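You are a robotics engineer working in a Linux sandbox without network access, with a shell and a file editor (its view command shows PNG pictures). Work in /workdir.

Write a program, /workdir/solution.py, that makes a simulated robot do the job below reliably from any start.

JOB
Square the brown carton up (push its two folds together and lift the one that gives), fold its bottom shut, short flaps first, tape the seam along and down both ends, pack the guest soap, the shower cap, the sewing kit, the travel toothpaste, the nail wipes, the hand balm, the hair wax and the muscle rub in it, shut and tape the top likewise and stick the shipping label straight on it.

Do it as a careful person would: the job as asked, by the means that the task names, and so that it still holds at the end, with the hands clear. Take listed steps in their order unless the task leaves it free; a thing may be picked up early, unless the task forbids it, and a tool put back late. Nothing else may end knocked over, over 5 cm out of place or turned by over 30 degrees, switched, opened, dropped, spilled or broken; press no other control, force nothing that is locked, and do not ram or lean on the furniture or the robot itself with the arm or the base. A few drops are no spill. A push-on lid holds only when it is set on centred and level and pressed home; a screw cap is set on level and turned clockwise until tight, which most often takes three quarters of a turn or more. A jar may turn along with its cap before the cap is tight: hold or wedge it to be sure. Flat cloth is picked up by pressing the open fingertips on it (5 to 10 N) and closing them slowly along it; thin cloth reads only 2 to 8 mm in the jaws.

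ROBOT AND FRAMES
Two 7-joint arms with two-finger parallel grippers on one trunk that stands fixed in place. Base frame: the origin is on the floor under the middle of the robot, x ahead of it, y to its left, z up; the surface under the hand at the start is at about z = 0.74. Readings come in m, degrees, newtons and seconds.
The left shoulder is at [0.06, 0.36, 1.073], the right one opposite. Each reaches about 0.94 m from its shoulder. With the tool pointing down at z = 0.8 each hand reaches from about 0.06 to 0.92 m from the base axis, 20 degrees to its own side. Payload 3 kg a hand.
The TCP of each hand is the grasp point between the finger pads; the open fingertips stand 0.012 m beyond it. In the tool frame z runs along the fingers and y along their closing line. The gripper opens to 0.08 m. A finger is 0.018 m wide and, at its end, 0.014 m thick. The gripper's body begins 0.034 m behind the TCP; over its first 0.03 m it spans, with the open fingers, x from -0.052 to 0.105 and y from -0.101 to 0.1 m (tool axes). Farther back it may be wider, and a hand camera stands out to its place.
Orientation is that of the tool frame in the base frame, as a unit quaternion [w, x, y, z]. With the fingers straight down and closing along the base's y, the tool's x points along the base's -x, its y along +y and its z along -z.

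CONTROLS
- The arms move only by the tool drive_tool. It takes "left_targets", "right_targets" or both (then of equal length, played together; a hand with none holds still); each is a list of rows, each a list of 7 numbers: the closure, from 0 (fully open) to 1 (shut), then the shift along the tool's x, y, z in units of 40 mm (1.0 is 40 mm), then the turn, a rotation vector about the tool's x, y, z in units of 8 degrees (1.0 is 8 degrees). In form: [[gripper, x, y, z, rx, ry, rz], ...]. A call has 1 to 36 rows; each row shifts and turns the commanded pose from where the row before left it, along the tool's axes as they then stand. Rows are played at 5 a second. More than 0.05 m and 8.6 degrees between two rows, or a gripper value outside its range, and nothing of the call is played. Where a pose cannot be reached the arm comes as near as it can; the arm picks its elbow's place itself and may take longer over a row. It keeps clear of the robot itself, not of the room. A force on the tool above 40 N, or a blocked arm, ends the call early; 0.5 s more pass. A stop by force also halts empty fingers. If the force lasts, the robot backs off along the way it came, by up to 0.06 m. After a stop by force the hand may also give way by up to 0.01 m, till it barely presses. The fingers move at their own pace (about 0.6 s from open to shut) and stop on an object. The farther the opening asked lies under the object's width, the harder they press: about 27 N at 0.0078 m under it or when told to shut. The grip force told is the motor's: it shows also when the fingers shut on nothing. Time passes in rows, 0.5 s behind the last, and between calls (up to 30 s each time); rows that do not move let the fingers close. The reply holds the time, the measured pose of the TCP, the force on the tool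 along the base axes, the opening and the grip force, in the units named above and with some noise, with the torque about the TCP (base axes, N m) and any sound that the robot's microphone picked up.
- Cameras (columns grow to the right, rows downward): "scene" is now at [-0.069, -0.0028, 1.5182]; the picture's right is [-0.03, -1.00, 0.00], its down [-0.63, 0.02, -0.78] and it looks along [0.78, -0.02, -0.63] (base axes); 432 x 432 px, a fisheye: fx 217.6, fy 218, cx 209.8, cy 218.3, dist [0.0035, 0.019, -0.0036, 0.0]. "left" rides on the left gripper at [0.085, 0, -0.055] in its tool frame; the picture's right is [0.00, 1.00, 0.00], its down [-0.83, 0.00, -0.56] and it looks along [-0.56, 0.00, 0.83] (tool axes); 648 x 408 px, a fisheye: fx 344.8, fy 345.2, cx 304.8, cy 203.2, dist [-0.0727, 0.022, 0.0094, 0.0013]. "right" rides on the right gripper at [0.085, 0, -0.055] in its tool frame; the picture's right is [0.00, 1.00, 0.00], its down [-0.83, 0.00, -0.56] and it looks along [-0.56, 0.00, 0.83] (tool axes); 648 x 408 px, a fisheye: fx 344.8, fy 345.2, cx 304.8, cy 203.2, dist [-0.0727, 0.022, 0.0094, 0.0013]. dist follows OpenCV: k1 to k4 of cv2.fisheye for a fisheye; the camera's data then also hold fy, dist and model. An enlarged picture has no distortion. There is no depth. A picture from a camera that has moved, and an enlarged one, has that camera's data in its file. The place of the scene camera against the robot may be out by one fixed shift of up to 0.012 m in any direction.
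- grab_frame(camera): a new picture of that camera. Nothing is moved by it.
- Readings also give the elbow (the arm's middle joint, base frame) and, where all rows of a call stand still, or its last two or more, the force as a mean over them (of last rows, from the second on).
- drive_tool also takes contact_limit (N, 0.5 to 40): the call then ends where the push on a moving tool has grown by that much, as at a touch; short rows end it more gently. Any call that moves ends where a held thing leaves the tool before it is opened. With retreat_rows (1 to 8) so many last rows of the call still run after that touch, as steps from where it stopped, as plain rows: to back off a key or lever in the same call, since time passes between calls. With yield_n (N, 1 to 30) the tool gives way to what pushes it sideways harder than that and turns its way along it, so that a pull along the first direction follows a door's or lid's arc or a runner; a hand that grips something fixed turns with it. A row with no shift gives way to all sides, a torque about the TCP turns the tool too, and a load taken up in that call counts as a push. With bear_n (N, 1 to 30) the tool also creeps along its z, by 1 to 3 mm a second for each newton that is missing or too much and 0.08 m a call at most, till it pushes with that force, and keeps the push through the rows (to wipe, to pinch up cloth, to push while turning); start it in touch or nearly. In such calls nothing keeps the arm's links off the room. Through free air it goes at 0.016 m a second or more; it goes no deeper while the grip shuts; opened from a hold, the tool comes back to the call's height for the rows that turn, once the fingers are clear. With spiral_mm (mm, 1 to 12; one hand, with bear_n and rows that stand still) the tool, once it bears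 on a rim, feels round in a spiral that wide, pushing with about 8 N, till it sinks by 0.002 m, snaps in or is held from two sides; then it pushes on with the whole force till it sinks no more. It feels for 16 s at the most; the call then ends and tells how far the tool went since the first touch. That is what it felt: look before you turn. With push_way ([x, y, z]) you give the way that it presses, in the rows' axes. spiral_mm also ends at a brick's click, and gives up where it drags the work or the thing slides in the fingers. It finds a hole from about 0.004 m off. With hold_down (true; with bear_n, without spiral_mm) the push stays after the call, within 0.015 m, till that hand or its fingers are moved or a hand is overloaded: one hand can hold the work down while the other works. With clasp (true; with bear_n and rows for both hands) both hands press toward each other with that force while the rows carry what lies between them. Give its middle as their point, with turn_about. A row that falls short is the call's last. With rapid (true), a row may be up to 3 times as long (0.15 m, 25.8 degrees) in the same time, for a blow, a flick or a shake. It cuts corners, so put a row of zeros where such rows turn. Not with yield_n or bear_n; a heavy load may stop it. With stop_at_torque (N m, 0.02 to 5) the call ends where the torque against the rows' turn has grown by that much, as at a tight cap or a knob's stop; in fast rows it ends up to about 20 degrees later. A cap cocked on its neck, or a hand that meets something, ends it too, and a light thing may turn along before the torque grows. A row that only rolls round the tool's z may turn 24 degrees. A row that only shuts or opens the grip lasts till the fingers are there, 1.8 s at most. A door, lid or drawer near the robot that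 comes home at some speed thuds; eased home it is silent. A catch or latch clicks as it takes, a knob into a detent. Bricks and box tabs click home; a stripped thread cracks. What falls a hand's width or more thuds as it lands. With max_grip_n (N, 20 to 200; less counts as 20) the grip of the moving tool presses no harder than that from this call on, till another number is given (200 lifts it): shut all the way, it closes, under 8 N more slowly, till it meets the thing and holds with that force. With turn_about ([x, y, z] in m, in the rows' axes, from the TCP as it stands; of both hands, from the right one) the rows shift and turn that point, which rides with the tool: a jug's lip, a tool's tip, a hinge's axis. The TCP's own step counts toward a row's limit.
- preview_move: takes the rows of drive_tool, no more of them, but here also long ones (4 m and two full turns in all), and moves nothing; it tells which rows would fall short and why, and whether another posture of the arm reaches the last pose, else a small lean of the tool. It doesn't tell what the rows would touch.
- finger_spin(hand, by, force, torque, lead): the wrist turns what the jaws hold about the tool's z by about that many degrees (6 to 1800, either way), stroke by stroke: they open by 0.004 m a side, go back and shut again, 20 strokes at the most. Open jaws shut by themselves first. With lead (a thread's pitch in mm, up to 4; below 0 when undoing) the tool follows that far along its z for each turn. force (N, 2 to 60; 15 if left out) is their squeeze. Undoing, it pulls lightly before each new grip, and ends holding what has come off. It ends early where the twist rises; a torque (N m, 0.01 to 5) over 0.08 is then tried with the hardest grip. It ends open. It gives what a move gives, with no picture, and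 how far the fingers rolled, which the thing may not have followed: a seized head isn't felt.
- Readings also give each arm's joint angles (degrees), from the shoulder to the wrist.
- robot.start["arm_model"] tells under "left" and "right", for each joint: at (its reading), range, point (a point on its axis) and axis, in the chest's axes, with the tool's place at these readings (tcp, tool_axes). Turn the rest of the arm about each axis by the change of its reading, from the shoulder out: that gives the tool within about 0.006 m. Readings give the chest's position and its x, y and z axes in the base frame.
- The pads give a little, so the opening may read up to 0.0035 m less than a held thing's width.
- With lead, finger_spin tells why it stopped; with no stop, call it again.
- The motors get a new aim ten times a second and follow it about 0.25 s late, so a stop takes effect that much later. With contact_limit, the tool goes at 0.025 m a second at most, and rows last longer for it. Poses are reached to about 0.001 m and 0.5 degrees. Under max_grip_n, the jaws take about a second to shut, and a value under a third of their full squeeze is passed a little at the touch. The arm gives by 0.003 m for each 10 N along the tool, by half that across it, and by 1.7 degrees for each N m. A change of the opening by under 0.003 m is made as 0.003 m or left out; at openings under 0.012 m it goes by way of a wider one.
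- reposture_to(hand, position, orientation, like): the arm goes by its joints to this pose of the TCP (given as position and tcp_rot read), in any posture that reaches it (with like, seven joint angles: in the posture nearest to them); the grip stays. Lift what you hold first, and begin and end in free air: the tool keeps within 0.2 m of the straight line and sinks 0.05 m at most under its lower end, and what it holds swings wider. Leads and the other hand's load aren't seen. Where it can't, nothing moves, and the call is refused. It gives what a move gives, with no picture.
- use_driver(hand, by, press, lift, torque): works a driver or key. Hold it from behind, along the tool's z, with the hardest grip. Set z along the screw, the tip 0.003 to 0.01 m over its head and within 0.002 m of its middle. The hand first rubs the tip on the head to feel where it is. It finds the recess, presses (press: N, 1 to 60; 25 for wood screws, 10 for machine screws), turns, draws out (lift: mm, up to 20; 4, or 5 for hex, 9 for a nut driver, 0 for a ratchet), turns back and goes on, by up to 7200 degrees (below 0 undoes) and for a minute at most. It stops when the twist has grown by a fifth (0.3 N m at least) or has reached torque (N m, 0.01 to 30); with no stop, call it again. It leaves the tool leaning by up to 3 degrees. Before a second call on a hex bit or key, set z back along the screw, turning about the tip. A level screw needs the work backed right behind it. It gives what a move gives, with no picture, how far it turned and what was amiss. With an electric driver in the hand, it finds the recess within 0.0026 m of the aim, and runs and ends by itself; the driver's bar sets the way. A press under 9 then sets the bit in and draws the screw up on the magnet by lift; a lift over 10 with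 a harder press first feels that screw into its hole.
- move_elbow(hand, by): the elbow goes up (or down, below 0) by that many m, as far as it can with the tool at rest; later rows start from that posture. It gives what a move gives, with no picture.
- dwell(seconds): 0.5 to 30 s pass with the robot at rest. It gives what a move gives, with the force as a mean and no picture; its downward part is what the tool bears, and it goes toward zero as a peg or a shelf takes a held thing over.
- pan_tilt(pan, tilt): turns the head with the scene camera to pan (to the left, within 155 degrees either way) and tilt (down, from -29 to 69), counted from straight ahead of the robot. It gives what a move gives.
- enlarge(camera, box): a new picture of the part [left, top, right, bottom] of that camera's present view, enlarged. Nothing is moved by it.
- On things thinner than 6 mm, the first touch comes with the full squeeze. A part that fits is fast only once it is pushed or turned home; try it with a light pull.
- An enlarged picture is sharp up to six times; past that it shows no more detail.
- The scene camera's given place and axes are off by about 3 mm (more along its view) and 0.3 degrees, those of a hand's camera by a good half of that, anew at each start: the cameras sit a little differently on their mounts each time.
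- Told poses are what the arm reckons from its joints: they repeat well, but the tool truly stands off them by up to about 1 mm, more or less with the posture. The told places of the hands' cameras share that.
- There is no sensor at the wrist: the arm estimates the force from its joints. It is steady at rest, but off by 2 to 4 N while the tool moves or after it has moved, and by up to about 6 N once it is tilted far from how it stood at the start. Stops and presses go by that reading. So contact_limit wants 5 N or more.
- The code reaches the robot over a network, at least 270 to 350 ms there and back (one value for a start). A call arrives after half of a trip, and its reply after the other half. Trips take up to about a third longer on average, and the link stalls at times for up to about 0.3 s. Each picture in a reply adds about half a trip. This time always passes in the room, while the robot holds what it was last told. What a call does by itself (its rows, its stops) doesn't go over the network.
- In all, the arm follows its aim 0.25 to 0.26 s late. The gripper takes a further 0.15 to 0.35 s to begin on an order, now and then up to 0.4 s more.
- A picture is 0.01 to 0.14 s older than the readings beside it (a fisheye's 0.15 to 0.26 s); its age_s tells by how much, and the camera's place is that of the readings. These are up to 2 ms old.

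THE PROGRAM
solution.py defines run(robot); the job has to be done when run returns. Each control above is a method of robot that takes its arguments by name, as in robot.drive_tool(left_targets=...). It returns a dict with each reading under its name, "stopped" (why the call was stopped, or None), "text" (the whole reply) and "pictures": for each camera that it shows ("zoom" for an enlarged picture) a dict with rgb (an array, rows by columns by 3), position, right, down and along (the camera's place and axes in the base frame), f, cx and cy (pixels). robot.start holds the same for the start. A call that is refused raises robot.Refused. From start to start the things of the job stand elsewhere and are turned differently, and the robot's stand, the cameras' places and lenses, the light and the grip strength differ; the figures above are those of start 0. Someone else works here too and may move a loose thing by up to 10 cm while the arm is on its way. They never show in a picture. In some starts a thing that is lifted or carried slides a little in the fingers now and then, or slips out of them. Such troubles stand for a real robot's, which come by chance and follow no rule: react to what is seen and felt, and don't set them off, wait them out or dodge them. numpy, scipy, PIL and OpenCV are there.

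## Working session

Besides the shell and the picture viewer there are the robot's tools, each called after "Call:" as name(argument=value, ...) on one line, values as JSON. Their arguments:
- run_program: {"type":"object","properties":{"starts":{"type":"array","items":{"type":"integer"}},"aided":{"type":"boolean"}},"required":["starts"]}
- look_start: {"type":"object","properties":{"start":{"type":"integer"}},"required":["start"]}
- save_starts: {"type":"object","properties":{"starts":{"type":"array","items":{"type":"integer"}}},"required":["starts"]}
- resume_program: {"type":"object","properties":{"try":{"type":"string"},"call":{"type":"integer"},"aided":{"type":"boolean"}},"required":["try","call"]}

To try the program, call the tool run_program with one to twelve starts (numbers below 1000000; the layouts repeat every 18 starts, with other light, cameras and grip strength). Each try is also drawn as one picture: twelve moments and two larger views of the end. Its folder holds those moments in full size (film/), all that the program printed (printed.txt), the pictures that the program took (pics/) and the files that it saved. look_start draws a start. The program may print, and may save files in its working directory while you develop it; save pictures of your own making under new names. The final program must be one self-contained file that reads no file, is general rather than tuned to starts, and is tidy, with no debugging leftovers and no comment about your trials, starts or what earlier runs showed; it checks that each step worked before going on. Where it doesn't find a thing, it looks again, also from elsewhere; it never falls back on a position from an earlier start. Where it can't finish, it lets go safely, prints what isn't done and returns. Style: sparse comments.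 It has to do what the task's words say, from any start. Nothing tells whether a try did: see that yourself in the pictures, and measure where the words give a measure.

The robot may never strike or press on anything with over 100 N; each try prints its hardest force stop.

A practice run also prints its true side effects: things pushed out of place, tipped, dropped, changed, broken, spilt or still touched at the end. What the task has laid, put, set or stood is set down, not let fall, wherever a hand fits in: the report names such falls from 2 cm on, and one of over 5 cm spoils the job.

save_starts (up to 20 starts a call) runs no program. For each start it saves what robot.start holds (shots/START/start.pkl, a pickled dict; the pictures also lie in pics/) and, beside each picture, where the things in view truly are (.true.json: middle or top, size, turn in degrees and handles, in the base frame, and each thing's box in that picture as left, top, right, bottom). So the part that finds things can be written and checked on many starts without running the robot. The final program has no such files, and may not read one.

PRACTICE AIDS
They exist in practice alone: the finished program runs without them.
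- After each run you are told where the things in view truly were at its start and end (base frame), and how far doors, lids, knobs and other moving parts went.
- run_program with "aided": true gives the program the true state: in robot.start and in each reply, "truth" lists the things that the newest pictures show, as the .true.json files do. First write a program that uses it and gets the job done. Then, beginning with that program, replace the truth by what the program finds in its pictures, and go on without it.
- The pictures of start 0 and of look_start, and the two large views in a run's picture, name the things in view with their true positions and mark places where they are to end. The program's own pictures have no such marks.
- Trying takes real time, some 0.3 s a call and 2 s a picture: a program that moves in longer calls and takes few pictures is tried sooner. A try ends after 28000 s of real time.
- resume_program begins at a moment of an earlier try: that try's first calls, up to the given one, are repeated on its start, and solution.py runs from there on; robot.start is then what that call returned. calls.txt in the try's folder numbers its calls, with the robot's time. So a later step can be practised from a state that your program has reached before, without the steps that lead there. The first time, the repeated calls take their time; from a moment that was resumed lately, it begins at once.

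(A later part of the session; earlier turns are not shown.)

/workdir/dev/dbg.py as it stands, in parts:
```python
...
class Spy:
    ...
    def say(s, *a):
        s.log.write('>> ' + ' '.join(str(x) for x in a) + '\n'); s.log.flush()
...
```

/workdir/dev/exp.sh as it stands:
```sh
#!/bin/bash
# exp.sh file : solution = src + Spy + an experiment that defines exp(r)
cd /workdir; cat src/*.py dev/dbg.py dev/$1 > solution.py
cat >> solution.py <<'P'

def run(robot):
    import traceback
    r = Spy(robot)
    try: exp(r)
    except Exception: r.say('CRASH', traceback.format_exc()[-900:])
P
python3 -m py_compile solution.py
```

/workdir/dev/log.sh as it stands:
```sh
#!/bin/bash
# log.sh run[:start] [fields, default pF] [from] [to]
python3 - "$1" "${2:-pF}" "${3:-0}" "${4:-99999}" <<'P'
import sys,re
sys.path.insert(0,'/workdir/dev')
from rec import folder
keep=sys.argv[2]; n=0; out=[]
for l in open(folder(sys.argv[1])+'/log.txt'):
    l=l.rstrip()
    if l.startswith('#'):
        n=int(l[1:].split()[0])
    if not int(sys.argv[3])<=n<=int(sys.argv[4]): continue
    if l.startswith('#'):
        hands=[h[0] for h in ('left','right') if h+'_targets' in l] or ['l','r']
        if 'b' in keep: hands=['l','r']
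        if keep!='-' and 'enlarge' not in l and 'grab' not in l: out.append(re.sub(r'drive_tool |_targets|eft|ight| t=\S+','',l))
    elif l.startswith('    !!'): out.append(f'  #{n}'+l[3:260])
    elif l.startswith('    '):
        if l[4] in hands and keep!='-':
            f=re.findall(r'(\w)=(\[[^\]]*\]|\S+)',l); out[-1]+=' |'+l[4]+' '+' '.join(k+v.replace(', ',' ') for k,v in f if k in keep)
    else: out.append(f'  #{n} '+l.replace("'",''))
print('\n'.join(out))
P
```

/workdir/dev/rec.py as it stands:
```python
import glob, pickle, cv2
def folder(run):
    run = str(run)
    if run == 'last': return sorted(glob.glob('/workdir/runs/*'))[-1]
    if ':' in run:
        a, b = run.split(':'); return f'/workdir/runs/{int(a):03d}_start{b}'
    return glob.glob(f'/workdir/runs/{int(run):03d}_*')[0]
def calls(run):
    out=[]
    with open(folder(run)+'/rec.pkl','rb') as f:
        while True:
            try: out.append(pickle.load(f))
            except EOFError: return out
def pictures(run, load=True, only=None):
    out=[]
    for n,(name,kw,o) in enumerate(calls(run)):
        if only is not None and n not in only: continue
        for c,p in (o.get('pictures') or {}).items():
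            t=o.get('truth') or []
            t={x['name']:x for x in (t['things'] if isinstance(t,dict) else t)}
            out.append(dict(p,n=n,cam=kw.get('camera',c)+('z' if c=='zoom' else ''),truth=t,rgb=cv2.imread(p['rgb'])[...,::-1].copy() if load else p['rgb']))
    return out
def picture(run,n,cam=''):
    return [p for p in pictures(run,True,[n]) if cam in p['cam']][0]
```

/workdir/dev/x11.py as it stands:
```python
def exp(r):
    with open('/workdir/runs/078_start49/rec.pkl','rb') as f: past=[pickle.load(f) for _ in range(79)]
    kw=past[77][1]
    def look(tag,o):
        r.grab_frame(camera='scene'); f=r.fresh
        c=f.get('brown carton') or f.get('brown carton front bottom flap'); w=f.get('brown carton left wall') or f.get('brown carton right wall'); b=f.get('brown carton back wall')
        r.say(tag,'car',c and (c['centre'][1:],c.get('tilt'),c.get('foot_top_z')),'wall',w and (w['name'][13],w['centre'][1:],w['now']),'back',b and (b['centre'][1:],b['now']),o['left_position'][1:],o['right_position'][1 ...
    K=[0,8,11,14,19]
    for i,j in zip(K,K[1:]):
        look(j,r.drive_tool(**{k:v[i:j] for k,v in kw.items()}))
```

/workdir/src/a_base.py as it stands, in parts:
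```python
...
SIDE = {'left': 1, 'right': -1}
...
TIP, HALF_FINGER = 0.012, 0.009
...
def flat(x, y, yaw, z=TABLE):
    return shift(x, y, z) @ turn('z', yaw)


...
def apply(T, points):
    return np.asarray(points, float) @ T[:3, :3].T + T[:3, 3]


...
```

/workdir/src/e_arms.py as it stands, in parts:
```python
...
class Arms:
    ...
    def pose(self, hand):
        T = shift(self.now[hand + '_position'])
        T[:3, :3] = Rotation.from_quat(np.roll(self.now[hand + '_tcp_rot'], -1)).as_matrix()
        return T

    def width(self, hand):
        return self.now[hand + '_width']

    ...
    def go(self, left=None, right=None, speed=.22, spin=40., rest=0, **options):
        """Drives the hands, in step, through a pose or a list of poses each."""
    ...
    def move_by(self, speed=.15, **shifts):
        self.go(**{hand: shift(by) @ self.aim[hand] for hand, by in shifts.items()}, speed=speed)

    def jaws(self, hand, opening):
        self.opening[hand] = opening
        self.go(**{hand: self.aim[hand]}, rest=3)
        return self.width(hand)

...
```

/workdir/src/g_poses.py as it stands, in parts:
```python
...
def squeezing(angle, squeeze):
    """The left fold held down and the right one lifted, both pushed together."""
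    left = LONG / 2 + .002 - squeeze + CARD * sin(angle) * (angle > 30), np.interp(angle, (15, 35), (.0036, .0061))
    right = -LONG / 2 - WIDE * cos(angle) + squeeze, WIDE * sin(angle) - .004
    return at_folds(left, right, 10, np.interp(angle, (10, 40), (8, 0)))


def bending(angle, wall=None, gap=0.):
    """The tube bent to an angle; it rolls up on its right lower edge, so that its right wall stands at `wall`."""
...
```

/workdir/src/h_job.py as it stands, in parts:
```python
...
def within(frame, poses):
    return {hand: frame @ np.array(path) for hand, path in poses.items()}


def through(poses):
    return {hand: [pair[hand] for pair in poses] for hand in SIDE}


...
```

```bash
cd /workdir/dev; grep '>>' ../runs/082_start49/log.txt | sed 's/array//g' | cut -c1-260; ./log.sh 081:49 pF 1 1;  ./log.sh 078:49 pF 75 76
```

```text
>> 8 car ([0.035, 0.746], None, None) wall ('l', [0.075, 0.774], 18.2) back ([-0.108, 0.791], 161.8) [0.1566, 0.7537] [-0.2257, 0.7919] [15.1, 0.8] [-14.0, 3.1]
>> 11 car ([0.035, 0.746], None, None) wall ('l', [0.077, 0.781], 23.6) back ([-0.103, 0.805], 156.4) [0.1567, 0.7538] [-0.2215, 0.8048] [8.9, -0.5] [-9.4, 1.8]
>> 14 car ([0.035, 0.746], None, None) wall ('l', [0.081, 0.788], 29.5) back ([-0.096, 0.819], 150.5) [0.1568, 0.7537] [-0.216, 0.8188] [7.3, -1.2] [-7.4, 2.0]
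>> 19 car ([0.036, 0.747], None, None) wall ('l', [0.087, 0.797], 36.5) back ([-0.086, 0.834], 143.5) [0.1582, 0.7552] [-0.2062, 0.8341] [3.8, -1.9] [-2.7, -0.1]
#1 l=5 r=5 |l p[0.6453 0.1559 0.7545] F[-4.1 29.5 4.0] |r p[0.6504 -0.2321 0.7558] F[0.6 -27.5 5.6]
#75 l=6 r=6 |l p[0.644 0.1639 0.7543] F[-0.6 -0.6 1.5] |r p[0.6506 -0.239 0.7555] F[-0.6 0.5 0.5]
#76 l=5 r=5 |l p[0.6457 0.156 0.7538] F[0.4 26.9 -0.5] |r p[0.6501 -0.2317 0.7539] F[0.4 -26.2 0.6]
```

```bash
cd /workdir/dev; sed -i 's/K=\[0,8,11,14,19\]/look(0,r.start); K=[0,1,2,3,4,5,6,8]/' x11.py; ./exp.sh x11.py
```

```text
(no output)
```

Call:
resume_program(try="078_start49", call=76, aided=true)

```text
start 49: the program ran to its end; ended at 178 s after 15 calls; force stops 0; side effects: parcel is still touched; parcel right is still touched; parcel back is still touched; picture: runs/083_start49/film.png
truly, at the start (base frame, m): brown carton middle [0.672, -0.016, 0.742], turned -73.0 degrees; guest soap middle [0.849, 0.225, 0.753], turned 156.0 degrees; brown carton inside top [0.629, -0.029, 0.818], turned -73.0 degrees; shower cap middle [0.693, 0.197, 0.752], turned 118.0 degrees; sewing kit middle [0.907, -0.118, 0.751], turned 102.0 degrees; travel toothpaste middle [0.842, 0.075, 0.753], turned 1.0 degrees; nail wipes middle [0.945, 0.362, 0.755], turned -87.0 degrees; hand balm middle [0.609, 0.327, 0.758], turned -157.0 degrees; hair wax middle [0.786, 0.331, 0.758], turned 55.0 degrees; muscle rub middle [0.589, 0.177, 0.758], turned 53.0 degrees; shipping label middle [0.835, -0.528, 0.815], turned -102.0 degrees; brown carton back bottom flap middle [0.629, -0.185, 0.751], turned to 0.0 degrees (shut 90.0, open 0.0); brown carton back wall middle [0.714, -0.16, 0.751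], turned to 178.0 degrees (shut 90.0, open 0.0); brown carton back top flap middle [0.8, -0.134, 0.751], turned to 0.0 degrees (shut 90.0, open 0.0); brown carton front bottom flap middle [0.587, -0.041, 0.742], turned to 0.0 degrees (shut 90.0, open 0.0); brown carton left bottom flap middle [0.58, -0.007, 0.748], turned to 0.0 degrees (shut 90.0, open 0.0)
truly, at the end (base frame, m): guest soap middle [0.849, 0.225, 0.753], turned 156.0 degrees; brown carton inside top [0.601, 0.033, 0.822], turned -89.0 degrees; shower cap middle [0.702, 0.371, 0.752], turned 120.0 degrees; sewing kit middle [0.688, -0.552, 0.751], turned 30.0 degrees; hand balm middle [0.609, 0.327, 0.758], turned -157.0 degrees; muscle rub middle [0.676, 0.286, 0.758], turned 68.0 degrees; brown carton left wall middle [0.645, 0.075, 0.775], turned to 18.3 degrees (shut 90.0, open 0.0); brown carton left top flap middle [0.73, 0.076, 0.775], turned to 0.0 degrees (shut 90.0, open 0.0); brown carton back wall middle [0.648, -0.108, 0.791], turned to 161.7 degrees (shut 90.0, open 0.0); brown carton right bottom flap middle [0.564, -0.148, 0.763], turned to 0.1 degrees (shut 90.0, open 0.0); brown carton left bottom flap middle [0.56, 0.073, 0.774], turned to 0.0 degrees (shut 90.0, open 0.0); brown carton back top flap middle [0.737, -0.106, 0.792], turned to 0.0 degrees (shut 90.0, open 0.0); brown carton back bottom flap middle [0.559, -0.109, 0.791], turned to 0.0 degrees (shut 90.0, open 0.0); brown carton front bottom flap middle [0.557, 0.035, 0.746], turned to 0.2 degrees (shut 90.0, open 0.0); red tape gun middle [0.709, -0.359, 0.769], turned 3.0 degrees; label feeder middle [0.861, -0.533, 0.777], turned -102.0 degrees
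truly, parts that move: brown carton back bottom flap turns from 90 (shut) to 0 (open) degrees: 0 at the start, 0 to 0 on the way, 0 at the end; brown carton back wall turns from 90 (shut) to 0 (open) degrees: 178 at the start, 161.7 to 178 on the way, 161.7 at the end; brown carton back top flap turns from 90 (shut) to 0 (open) degrees: 0 at the start, 0 to 0 on the way, 0 at the end; brown carton front bottom flap turns from 90 (shut) to 0 (open) degrees: 0 at the start, 0 to 0.2 on the way, 0.2 at the end; brown carton left bottom flap turns from 90 (shut) to 0 (open) degrees: 0 at the start, 0 to 0 on the way, 0 at the end; brown carton left wall turns from 90 (shut) to 0 (open) degrees: 2 at the start, 2 to 18.3 on the way, 18.3 at the end; brown carton left top flap turns from 90 (shut) to 0 (open) degrees: 0 at the start, 0 to 0 on the way, 0 at the end; brown carton right bottom flap turns from 90 (shut) to 0 (open) degrees: 0.1 at the start, 0.1 to 0.1 on the way, 0.1 at the end
```

```bash
cd /workdir/dev; grep '>>' ../runs/083_start49/log.txt | sed 's/array//g' | cut -c1-260
```

```text
>> 0 car ([0.035, 0.746], None, None) wall ('l', [0.071, 0.755], 2.4) back ([-0.114, 0.752], 177.6) [0.1564, 0.7536] [-0.2317, 0.7538] [26.9, -0.5] [-26.2, 0.6]
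>> 1 car ([0.035, 0.746], None, None) wall ('l', [0.071, 0.756], 3.8) back ([-0.114, 0.754], 176.2) [0.1562, 0.7536] [-0.2313, 0.7553] [34.5, 5.5] [-31.8, 1.0]
>> 2 car ([0.035, 0.746], None, None) wall ('l', [0.072, 0.76], 6.6) back ([-0.113, 0.761], 173.4) [0.1562, 0.7536] [-0.2311, 0.7625] [32.8, 2.9] [-31.7, 1.2]
>> 3 car ([0.035, 0.746], None, None) wall ('l', [0.072, 0.763], 8.9) back ([-0.113, 0.768], 171.1) [0.1562, 0.7536] [-0.2304, 0.7686] [30.4, 2.0] [-31.6, 2.3]
>> 4 car ([0.035, 0.746], None, None) wall ('l', [0.073, 0.766], 11.5) back ([-0.112, 0.774], 168.5) [0.1563, 0.7537] [-0.2294, 0.775] [28.4, 1.7] [-29.0, 3.4]
>> 5 car ([0.035, 0.746], None, None) wall ('l', [0.073, 0.768], 13.0) back ([-0.111, 0.778], 167.0) [0.1564, 0.7537] [-0.2286, 0.7791] [25.1, 1.4] [-24.0, 2.7]
>> 6 car ([0.035, 0.746], None, None) wall ('l', [0.074, 0.77], 14.7) back ([-0.11, 0.782], 165.3) [0.1565, 0.7537] [-0.2278, 0.7835] [19.3, 1.0] [-20.3, 2.2]
>> 8 car ([0.035, 0.746], None, None) wall ('l', [0.075, 0.775], 18.3) back ([-0.108, 0.791], 161.7) [0.1566, 0.7537] [-0.2258, 0.792] [15.1, 0.3] [-13.9, 2.0]
```

```bash
cd /workdir/dev; cat > x11.py <<'EOF'
def exp(r):
    a=Arms(r); a.opening.update(left=.06,right=.06)
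    T=flat(.6456,.0344,.9)
    a.aim={h:T@p for h,p in squeezing(35,.003).items()}
    def look(tag):
        r.grab_frame(camera='scene'); f=r.fresh
        c=f.get('brown carton') or f.get('brown carton front bottom flap'); w=f.get('brown carton left wall') or f.get('brown carton right wall'); b=f.get('brown carton back wall')
        tips={h:apply(a.pose(h),(HALF_FINGER,0,TIP))[1:].round(4) for h in SIDE}
        r.say(tag,'car',c and (c['centre'],c.get('tilt')),'wall',w and (w['name'][13],w['centre'][1:],w['now']),'back',b and (b['centre'][1:],b['now']),*tips.values(),a.now['left_force'][1:],a.now['right_force'][1:],a.width('left'))
    look(0)
    for o in (.015,.06,.015,.06):
        a.jaws('left',o); look(o)
    A=np.linspace(35,137,21)
    a.go(**within(T, through([bending(x) for x in A])), speed=.06, rest=2); look('bent')
    back = [bending(130), bending(120), bending(110, 90), bending(100, 90), bending(90, 82)]
    a.go(**within(T, through(back)), speed=.06)
    a.move_by(left=(0, .03, .015), right=(0, -.03, .015)); look('end')
EOF
./exp.sh x11.py
```

```text
(no output)
```

Call:
resume_program(try="078_start49", call=77, aided=true)

```text
start 49: the program ran to its end; ended at 194 s after 14 calls; force stops 0; side effects: parcel is still touched; picture: runs/084_start49/film.png
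truly, at the start (base frame, m): brown carton middle [0.672, -0.016, 0.742], turned -73.0 degrees; guest soap middle [0.849, 0.225, 0.753], turned 156.0 degrees; brown carton inside top [0.629, -0.029, 0.818], turned -73.0 degrees; shower cap middle [0.693, 0.197, 0.752], turned 118.0 degrees; sewing kit middle [0.907, -0.118, 0.751], turned 102.0 degrees; travel toothpaste middle [0.842, 0.075, 0.753], turned 1.0 degrees; nail wipes middle [0.945, 0.362, 0.755], turned -87.0 degrees; hand balm middle [0.609, 0.327, 0.758], turned -157.0 degrees; hair wax middle [0.786, 0.331, 0.758], turned 55.0 degrees; muscle rub middle [0.589, 0.177, 0.758], turned 53.0 degrees; shipping label middle [0.835, -0.528, 0.815], turned -102.0 degrees; brown carton back bottom flap middle [0.629, -0.185, 0.751], turned to 0.0 degrees (shut 90.0, open 0.0); brown carton back wall middle [0.714, -0.16, 0.751], turned to 178.0 degrees (shut 90.0, open 0.0); brown carton back top flap middle [0.8, -0.134, 0.751], turned to 0.0 degrees (shut 90.0, open 0.0); brown carton front bottom flap middle [0.587, -0.041, 0.742], turned to 0.0 degrees (shut 90.0, open 0.0); brown carton left bottom flap middle [0.58, -0.007, 0.748], turned to 0.0 degrees (shut 90.0, open 0.0)
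truly, at the end (base frame, m): brown carton middle [0.641, 0.085, 0.784], turned -88.0 degrees; guest soap middle [0.849, 0.225, 0.753], turned 156.0 degrees; brown carton inside top [0.597, 0.054, 0.855], turned -88.0 degrees; shower cap middle [0.702, 0.371, 0.752], turned 120.0 degrees; sewing kit middle [0.688, -0.552, 0.751], turned 30.0 degrees; nail wipes middle [0.725, 0.487, 0.755], turned -60.0 degrees; hand balm middle [0.609, 0.327, 0.758], turned -157.0 degrees; shipping label middle [0.835, -0.528, 0.815], turned -102.0 degrees; brown carton left wall middle [0.639, 0.121, 0.866], turned to 51.1 degrees (shut 90.0, open 0.0); brown carton left top flap middle [0.724, 0.124, 0.866], turned to -0.0 degrees (shut 90.0, open 0.0); brown carton left bottom flap middle [0.554, 0.117, 0.866], turned to 0.0 degrees (shut 90.0, open 0.0); brown carton back wall middle [0.646, -0.048, 0.859], turned to 128.9 degrees (shut 90.0, open 0.0); brown carton front bottom flap middle [0.552, 0.082, 0.784], turned to 0.1 degrees (shut 90.0, open 0.0); brown carton back bottom flap middle [0.557, -0.052, 0.859], turned to 0.0 degrees (shut 90.0, open 0.0); brown carton back top flap middle [0.735, -0.045, 0.859], turned to 0.0 degrees (shut 90.0, open 0.0); brown carton right bottom flap middle [0.562, -0.087, 0.777], turned to 0.1 degrees (shut 90.0, open 0.0)
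truly, parts that move: brown carton back bottom flap turns from 90 (shut) to 0 (open) degrees: 0 at the start, 0 to 0 on the way, 0 at the end; brown carton back wall turns from 90 (shut) to 0 (open) degrees: 178 at the start, 55.5 to 178 on the way, 128.9 at the end; brown carton back top flap turns from 90 (shut) to 0 (open) degrees: 0 at the start, 0 to 0 on the way, 0 at the end; brown carton front bottom flap turns from 90 (shut) to 0 (open) degrees: 0 at the start, 0 to 0.2 on the way, 0.1 at the end; brown carton left bottom flap turns from 90 (shut) to 0 (open) degrees: 0 at the start, 0 to 0 on the way, 0 at the end; brown carton left wall turns from 90 (shut) to 0 (open) degrees: 36.2 at the start, 36.2 to 124.5 on the way, 51.1 at the end; brown carton left top flap turns from 90 (shut) to 0 (open) degrees: 0 at the start, 0 to 0 on the way, -0 at the end; brown carton right bottom flap turns from 90 (shut) to 0 (open) degrees: 0.1 at the start, 0.1 to 0.1 on the way, 0.1 at the end
```

```bash
cd /workdir/dev; grep '>>' ../runs/084_start49/log.txt | sed 's/array//g' | cut -c1-260
```

```text
>> 0 car ([0.555, 0.036, 0.747], None) wall ('l', [0.087, 0.797], 36.2) back ([-0.087, 0.834], 143.8) [0.1478 0.7449] [-0.1979  0.8219] [2.9, -0.5] [-4.1, -0.1] 0.0601
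>> 0.015 car ([0.542, 0.03, 0.747], None) wall ('l', [0.086, 0.797], 36.9) back ([-0.086, 0.835], 143.1) [0.1485 0.7455] [-0.1989  0.8224] [5.4, -1.6] [-6.1, 1.9] 0.0156
>> 0.06 car ([0.554, 0.036, 0.746], None) wall ('l', [0.087, 0.796], 36.6) back ([-0.086, 0.834], 143.4) [0.1473 0.7454] [-0.1977  0.822 ] [3.6, -1.1] [-4.1, 0.6] 0.06
>> 0.015 car ([0.54, 0.029, 0.746], None) wall ('l', [0.086, 0.797], 37.1) back ([-0.086, 0.835], 143.0) [0.1489 0.7458] [-0.1989  0.8229] [6.8, -1.3] [-6.4, 2.6] 0.015
>> 0.06 car ([0.555, 0.036, 0.746], None) wall ('l', [0.087, 0.796], 36.6) back ([-0.086, 0.835], 143.4) [0.1471 0.7451] [-0.1975  0.8219] [3.7, -1.3] [-3.4, 1.3] 0.0602
>> bent car ([0.644, 0.044, 0.85], 60) wall ('l', [0.068, 1.015], 124.4) back ([-0.023, 0.987], 55.6) [0.0809 0.9081] [-0.078   0.8869] [3.1, -1.3] [-0.9, -1.4] 0.0601
>> end car ([0.641, 0.085, 0.784], 23) wall ('l', [0.121, 0.866], 51.1) back ([-0.048, 0.859], 128.9) [0.1545 0.799 ] [-0.1497  0.8997] [2.7, 1.2] [1.6, -0.8] 0.0601
```

```bash
cd /workdir; ls; wc -l src/*
```

```text
__pycache__
dev
pics
runs
shots
solution.py
src
start0
  133 src/a_base.py
   47 src/b_shapes.py
  180 src/c_see.py
  143 src/d_find.py
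  120 src/e_arms.py
   94 src/f_plan.py
  117 src/g_poses.py
  724 src/h_job.py
   26 src/z_run.py
 1584 total
```

```bash
cd /workdir; cat src/a_base.py src/b_shapes.py src/g_poses.py
```

```text
"""Squares a flat carton up, tapes its bottom, packs it, tapes its top and labels it."""
import re
from contextlib import suppress
from dataclasses import dataclass

import cv2
import numpy as np
from scipy.ndimage import maximum_filter1d
from scipy.spatial.transform import Rotation

SIDE = {'left': 1, 'right': -1}
TABLE = 0.74
TIP, HALF_FINGER = 0.012, 0.009
WRIST_LIMIT = 158  # degrees of the fifth joint, less a margin
GIVE = 0.0003  # of the arm, for each newton along the tool

LONG, WIDE, CARD, FLAP = 0.22, 0.15, 0.0035, 0.075
LONG_CREASE, SHORT_CREASE = 0.051, 0.047  # above the carton's middle
TOP, END, FLANK = 0.0528, LONG / 2 + CARD, WIDE / 2 + CARD
TALL = LONG_CREASE + FLAP
LABEL_HEIGHT, LABEL_LONG, LABEL_WIDE = 0.075, 0.114, 0.076

# name: size, hue, least strength of colour, range of lightness
GOODS = {
    'guest soap': ((.062, .042, .026), 89, .4, (-3, 1)),
    'shower cap': ((.060, .040, .024), -58, .3, (0, 1)),
    'sewing kit': ((.064, .042, .022), 6, .85, (-.45, 1)),
    'travel toothpaste': ((.084, .028, .026), -168, .5, (-3, 1)),
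    'nail wipes': ((.070, .030, .030), -38, .6, (-3, 0)),
    'hand balm': ((.040, .040, .036), -107, .4, (-3, 1)),
    'hair wax': ((.040, .040, .036), -7, .45, (-3, -.25)),
    'muscle rub': ((.040, .040, .036), 143, .45, (-3, 1)),
}
# name: where in the carton its middle goes, and how far behind that the fingers hold it
BERTHS = {
    'guest soap': (0, -.023, -.008), 'shower cap': (.07, -.023, .017), 'sewing kit': (-.07, -.023, .017),
    'travel toothpaste': (.047, -.027, 0), 'nail wipes': (-.047, -.027, 0),
    'hand balm': (.052, .023, 0), 'hair wax': (.005, .023, 0), 'muscle rub': (-.052, .023, 0),
}
CARD_HUE, GUN_HUE = 5, -35


class Trouble(Exception):
    pass


# ---------------------------------------------------------------- geometry

def shift(x, y=None, z=None):
    T = np.eye(4)
    T[:3, 3] = x if y is None else (x, y, z)
    return T


def turn(axis, degrees):
    T = np.eye(4)
    i, j = {'x': (1, 2), 'y': (2, 0), 'z': (0, 1)}[axis]
    T[i, i] = T[j, j] = cos(degrees)
    T[j, i], T[i, j] = sin(degrees), -sin(degrees)
    return T


def sin(degrees):
    return np.sin(np.radians(degrees))


def cos(degrees):
    return np.cos(np.radians(degrees))


def wrap(degrees, period=360):
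    return (degrees + period / 2) % period - period / 2


def flat(x, y, yaw, z=TABLE):
    return shift(x, y, z) @ turn('z', yaw)


def yaw_of(T):
    return np.degrees(np.arctan2(T[1, 0], T[0, 0]))


def apply(T, points):
    return np.asarray(points, float) @ T[:3, :3].T + T[:3, 3]


def inverse(T):
    return np.linalg.inv(T)


def rotvec(T):
    return Rotation.from_matrix(T[:3, :3]).as_rotvec()


def apart(A, B):
    D = inverse(A) @ B
    return np.linalg.norm(D[:3, 3]), np.degrees(np.linalg.norm(rotvec(D)))


def blend(A, B, share):
    T = shift(A[:3, 3] + (B[:3, 3] - A[:3, 3]) * share)
    T[:3, :3] = A[:3, :3] @ Rotation.from_rotvec(rotvec(inverse(A) @ B) * share).as_matrix()
    return T


def raised(T, by):
    return shift(0, 0, by) @ T


def tool(point, heading=0., lean=0., roll=0.):
    """Fingers down, then leant so that they point along `heading`. Unless rolled, the camera is behind them."""
    return shift(point) @ turn('z', heading) @ turn('y', 180 - lean) @ turn('z', roll)


def fingertip(point, heading=0., lean=0., edge=0):
    """The tool with its tip at a point: the tip's middle, or its edge toward (1) or away from (-1) the heading."""
    return tool(point, heading, lean) @ shift(edge * HALF_FINGER, 0, -TIP)


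def both(path):
    return {hand: path(side) for hand, side in SIDE.items()}


def block(xs, ys, zs):
    return np.array([[x, y, z] for x in xs for y in ys for z in zs], float)


def drum(x, y, radius, zs):
    return np.array([[x + radius * cos(a), y + radius * sin(a), z] for a in range(0, 360, 20) for z in zs])


def placed(T, parts):
    return [apply(T, part) for part in parts]


# ---------------------------------------------------------------- shapes, each a list of convex parts

GUN_RED = [block((-.153, -.023), (-.027, -.008), (.016, .044)), drum(.034, .009, .037, [.053])]
GUN = GUN_RED + [drum(.034, .009, .054, (0, .058)), block((-.03, .154), (-.063, -.01), (0, .055))]
LABEL = [block((-LABEL_LONG / 2, LABEL_LONG / 2), (-LABEL_WIDE / 2, LABEL_WIDE / 2), [LABEL_HEIGHT])]
FEEDER = LABEL + [block((-.03, .08), (-.058, .058), (0, LABEL_HEIGHT))]


def tube_shape(angle):
    """The carton on its side, from flat (0) to square (90), about the middle of the wall that it lies on."""
    low = [(y, z) for y in (LONG / 2 + .001, -LONG / 2 - .001) for z in (.001, .009)]
    high = [(y - WIDE * cos(angle), z + WIDE * sin(angle)) for y, z in low]
    return [np.array([[x, y, z] for x in (-TALL, TALL) for y, z in low + high])]


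def carton_shape(height, flaps):
    """The upright carton about its middle; the flaps (near, far, left, right) count inward from upright."""
    parts = [block((-END, END), (-FLANK, FLANK), (-height, LONG_CREASE))]
    for heading, angle in zip((180, 0, 90, -90), flaps):
        out, half, crease = (LONG / 2, WIDE / 2, SHORT_CREASE) if heading % 180 == 0 else (WIDE / 2, LONG / 2, LONG_CREASE)
        hinge = turn('z', heading) @ shift(out + CARD / 2, 0, crease) @ turn('y', -angle)
        parts.append(apply(hinge, block((-CARD / 2, CARD / 2), (-half, half), (0, FLAP))))
    return parts


def hand_points(opening):
    across = np.linspace(-.101, .101, 15)
    fingers = [[x, side * (opening / 2 + y), z] for side in (-1, 1) for x in (-.009, 0, .009)
               for y, z in ((0, TIP), (.007, TIP), (.014, TIP), (.014, -.004), (.02, -.018), (.025, -.03))]
    return np.vstack([fingers, block((-.02, 0, .02), across, [-.034]), block((-.03, .03), across, (-.06, -.1)),
                      block([-.052], (-.016, 0, .016), (-.04, -.06, -.082)),
                      block((.073, .09, .107), (-.014, 0, .014), (-.045, -.08)), drum(0, 0, .046, (-.11, -.15, -.2))])


@dataclass(eq=False)
class Good:
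    name: str
    size: tuple
    round: bool
    pose: np.ndarray

    def shape(self, pose=None):
        a, b, height = self.size
        part = drum(0, 0, a / 2, (0, height)) if self.round else block((-a / 2, a / 2), (-b / 2, b / 2), (0, height))
        return [apply(self.pose if pose is None else pose, part)]


# ---------------------------------------------------------------- where the hands go, in the carton's frames

def way(degrees):
    return np.array([cos(degrees), sin(degrees)])


def at_folds(left, right, left_lean, right_lean):
    """A fingertip of each hand at (y, z) on the lying carton, the cameras facing each other."""
    return {'left': fingertip((0, *left), 90, -left_lean, -1), 'right': fingertip((0, *right), -90, right_lean, -1)}


def squeezing(angle, squeeze):
    """The left fold held down and the right one lifted, both pushed together."""
    left = LONG / 2 + .002 - squeeze + CARD * sin(angle) * (angle > 30), np.interp(angle, (15, 35), (.0036, .0061))
    right = -LONG / 2 - WIDE * cos(angle) + squeeze, WIDE * sin(angle) - .004
    return at_folds(left, right, 10, np.interp(angle, (10, 40), (8, 0)))


def bending(angle, wall=None, gap=0.):
    """The tube bent to an angle; it rolls up on its right lower edge, so that its right wall stands at `wall`."""
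    wall = np.interp(angle, (0, 35, 50, 60, 90, 120, 150), (0, 35, 48, 52, 65, 82, 100)) if wall is None else wall
    foot = np.array([-LONG / 2 + np.interp(angle, (35, 90, 150), (0, -.02, 0)), CARD])
    up, out, lean = way(180 - wall), CARD * way(90 - wall) + (gap, 0), .4 * max(0, angle - 70)
    left = foot + LONG * way(angle - wall) + .01 * up + out
    right = foot + WIDE * up - out - .007 * way(180 - max(wall, 90 - lean))
    return at_folds(left, right, max(10, wall - 28), -lean)


def clasping(frame, half):
    return both(lambda side: frame @ fingertip((0, side * half, 0), 90 * side, -80, -1))


def on_flap(angle, along, off, out=WIDE / 2, crease=LONG_CREASE):
    """The point (outward, up) that lies `along` a flap from its crease and `off` its outer face."""
    return (out + CARD / 2, crease) + along * way(90 + angle) + (off + CARD / 2) * way(angle)


def on_short_flap(angle, along, off):
    return on_flap(angle, along, off, LONG / 2, SHORT_CREASE)


def tucking_across(side, angle, gap=0.):
    """The back of a wide open finger on a short flap, while the seam runs from left to right."""
    out, z = on_short_flap(angle, .035, gap)
    return turn('z', -90) @ fingertip((0, side * (out + .053), z))


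def tucking(side, angle, gap=0.):
    """A finger of the open left hand on the near short flap, the shut right hand on the far one."""
    thick, aside = (.013, .0465) if side > 0 else (.026, 0)
    out, z = on_short_flap(angle, .05, gap + thick / 2 * abs(cos(angle)) + .003 * sin(angle))
    return fingertip((-side * (out + aside), 0, z), 90 * side, -20)


def on_long_flap(side, angle, along, lean, gap=0., face=1, x=0.):
    """Fingertips on the outer (1) or inner (-1) face of a long flap."""
    out, z = on_flap(angle, along, face * (CARD / 2 + gap + HALF_FINGER * abs(cos(angle + lean))) - CARD / 2)
    return fingertip((x, side * out, z), -90 * side, lean)


def folding(side, angle, gap=0.):
    return on_long_flap(side, angle, .05, np.interp(angle, (0, 90), (45, 30)), gap)


def splaying(side, angle, gap=0.):
    return on_long_flap(side, angle, .045, 15, gap, -1)


def shoving(side, angle, gap=0., x=0.):
    """Fingers that slant by 45 degrees: their backs lift a splayed long flap by its edge, then their tips fold it."""
    if angle >= -45:
        return on_long_flap(side, angle, np.interp(angle, (-45, 20), (.06, .048)), 45, gap, x=x)
    out, z = on_flap(angle, FLAP, 0) - .015 * way(45) - (HALF_FINGER + gap) * way(135)
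    return fingertip((x, side * out, z), -90 * side, 45)


def palming(gap):
    """The left hand's body across both short flaps, its shut fingers between them."""
    return tool((0, .042, SHORT_CREASE + CARD / 2 + gap), -90, -5) @ shift(0, 0, .034)


def straddling(gap, angle=90):
    """The left hand's fingers on either side of the seam at its near end, the outer one on the left flap."""
    out, z = on_flap(angle, .048, gap)
    return fingertip((-.097, out - .029, z), 0, 20, -1)


def steadying(gap):
    return fingertip((0, .06, TOP + gap), -90, 40, -1)


# Leant and skewed, so that the handle's tail lies against the hand's camera and the gun cannot twist in the jaws.
GUN_GRIP = tool((-.044, -.0175, .027), 0, 25) @ turn('z', -16)
ROLLER = inverse(GUN_GRIP) @ shift(.1415, -.0505, .025)
ROLLER_RADIUS = .012
BOTTOM_TAIL, TOP_TAIL = .056, .048
LABEL_PLACE = shift(0, -.036, TOP)


def rolling(x, z, tilt):
    """The gun's roller across the seam at (x, z), the gun nose down and tilted toward the robot."""
    return shift(x, 0, z) @ turn('y', 90 - tilt) @ turn('x', 90)


def pinching(back):
    """Fingers above and below the label's overhang, pointing at the line where it bends up from the feeder."""
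    return tool((-.019, 0, LABEL_HEIGHT + .0005), 0, 56, 90) @ shift(0, 0, -.0315 - back)


def laying(slope, x, z):
    return LABEL_PLACE @ tool((x, 0, z), 0, 90 - slope, 90)


def pinning(x, y, gap):
    return LABEL_PLACE @ fingertip((x, y, gap), -90, 45, -1)
```

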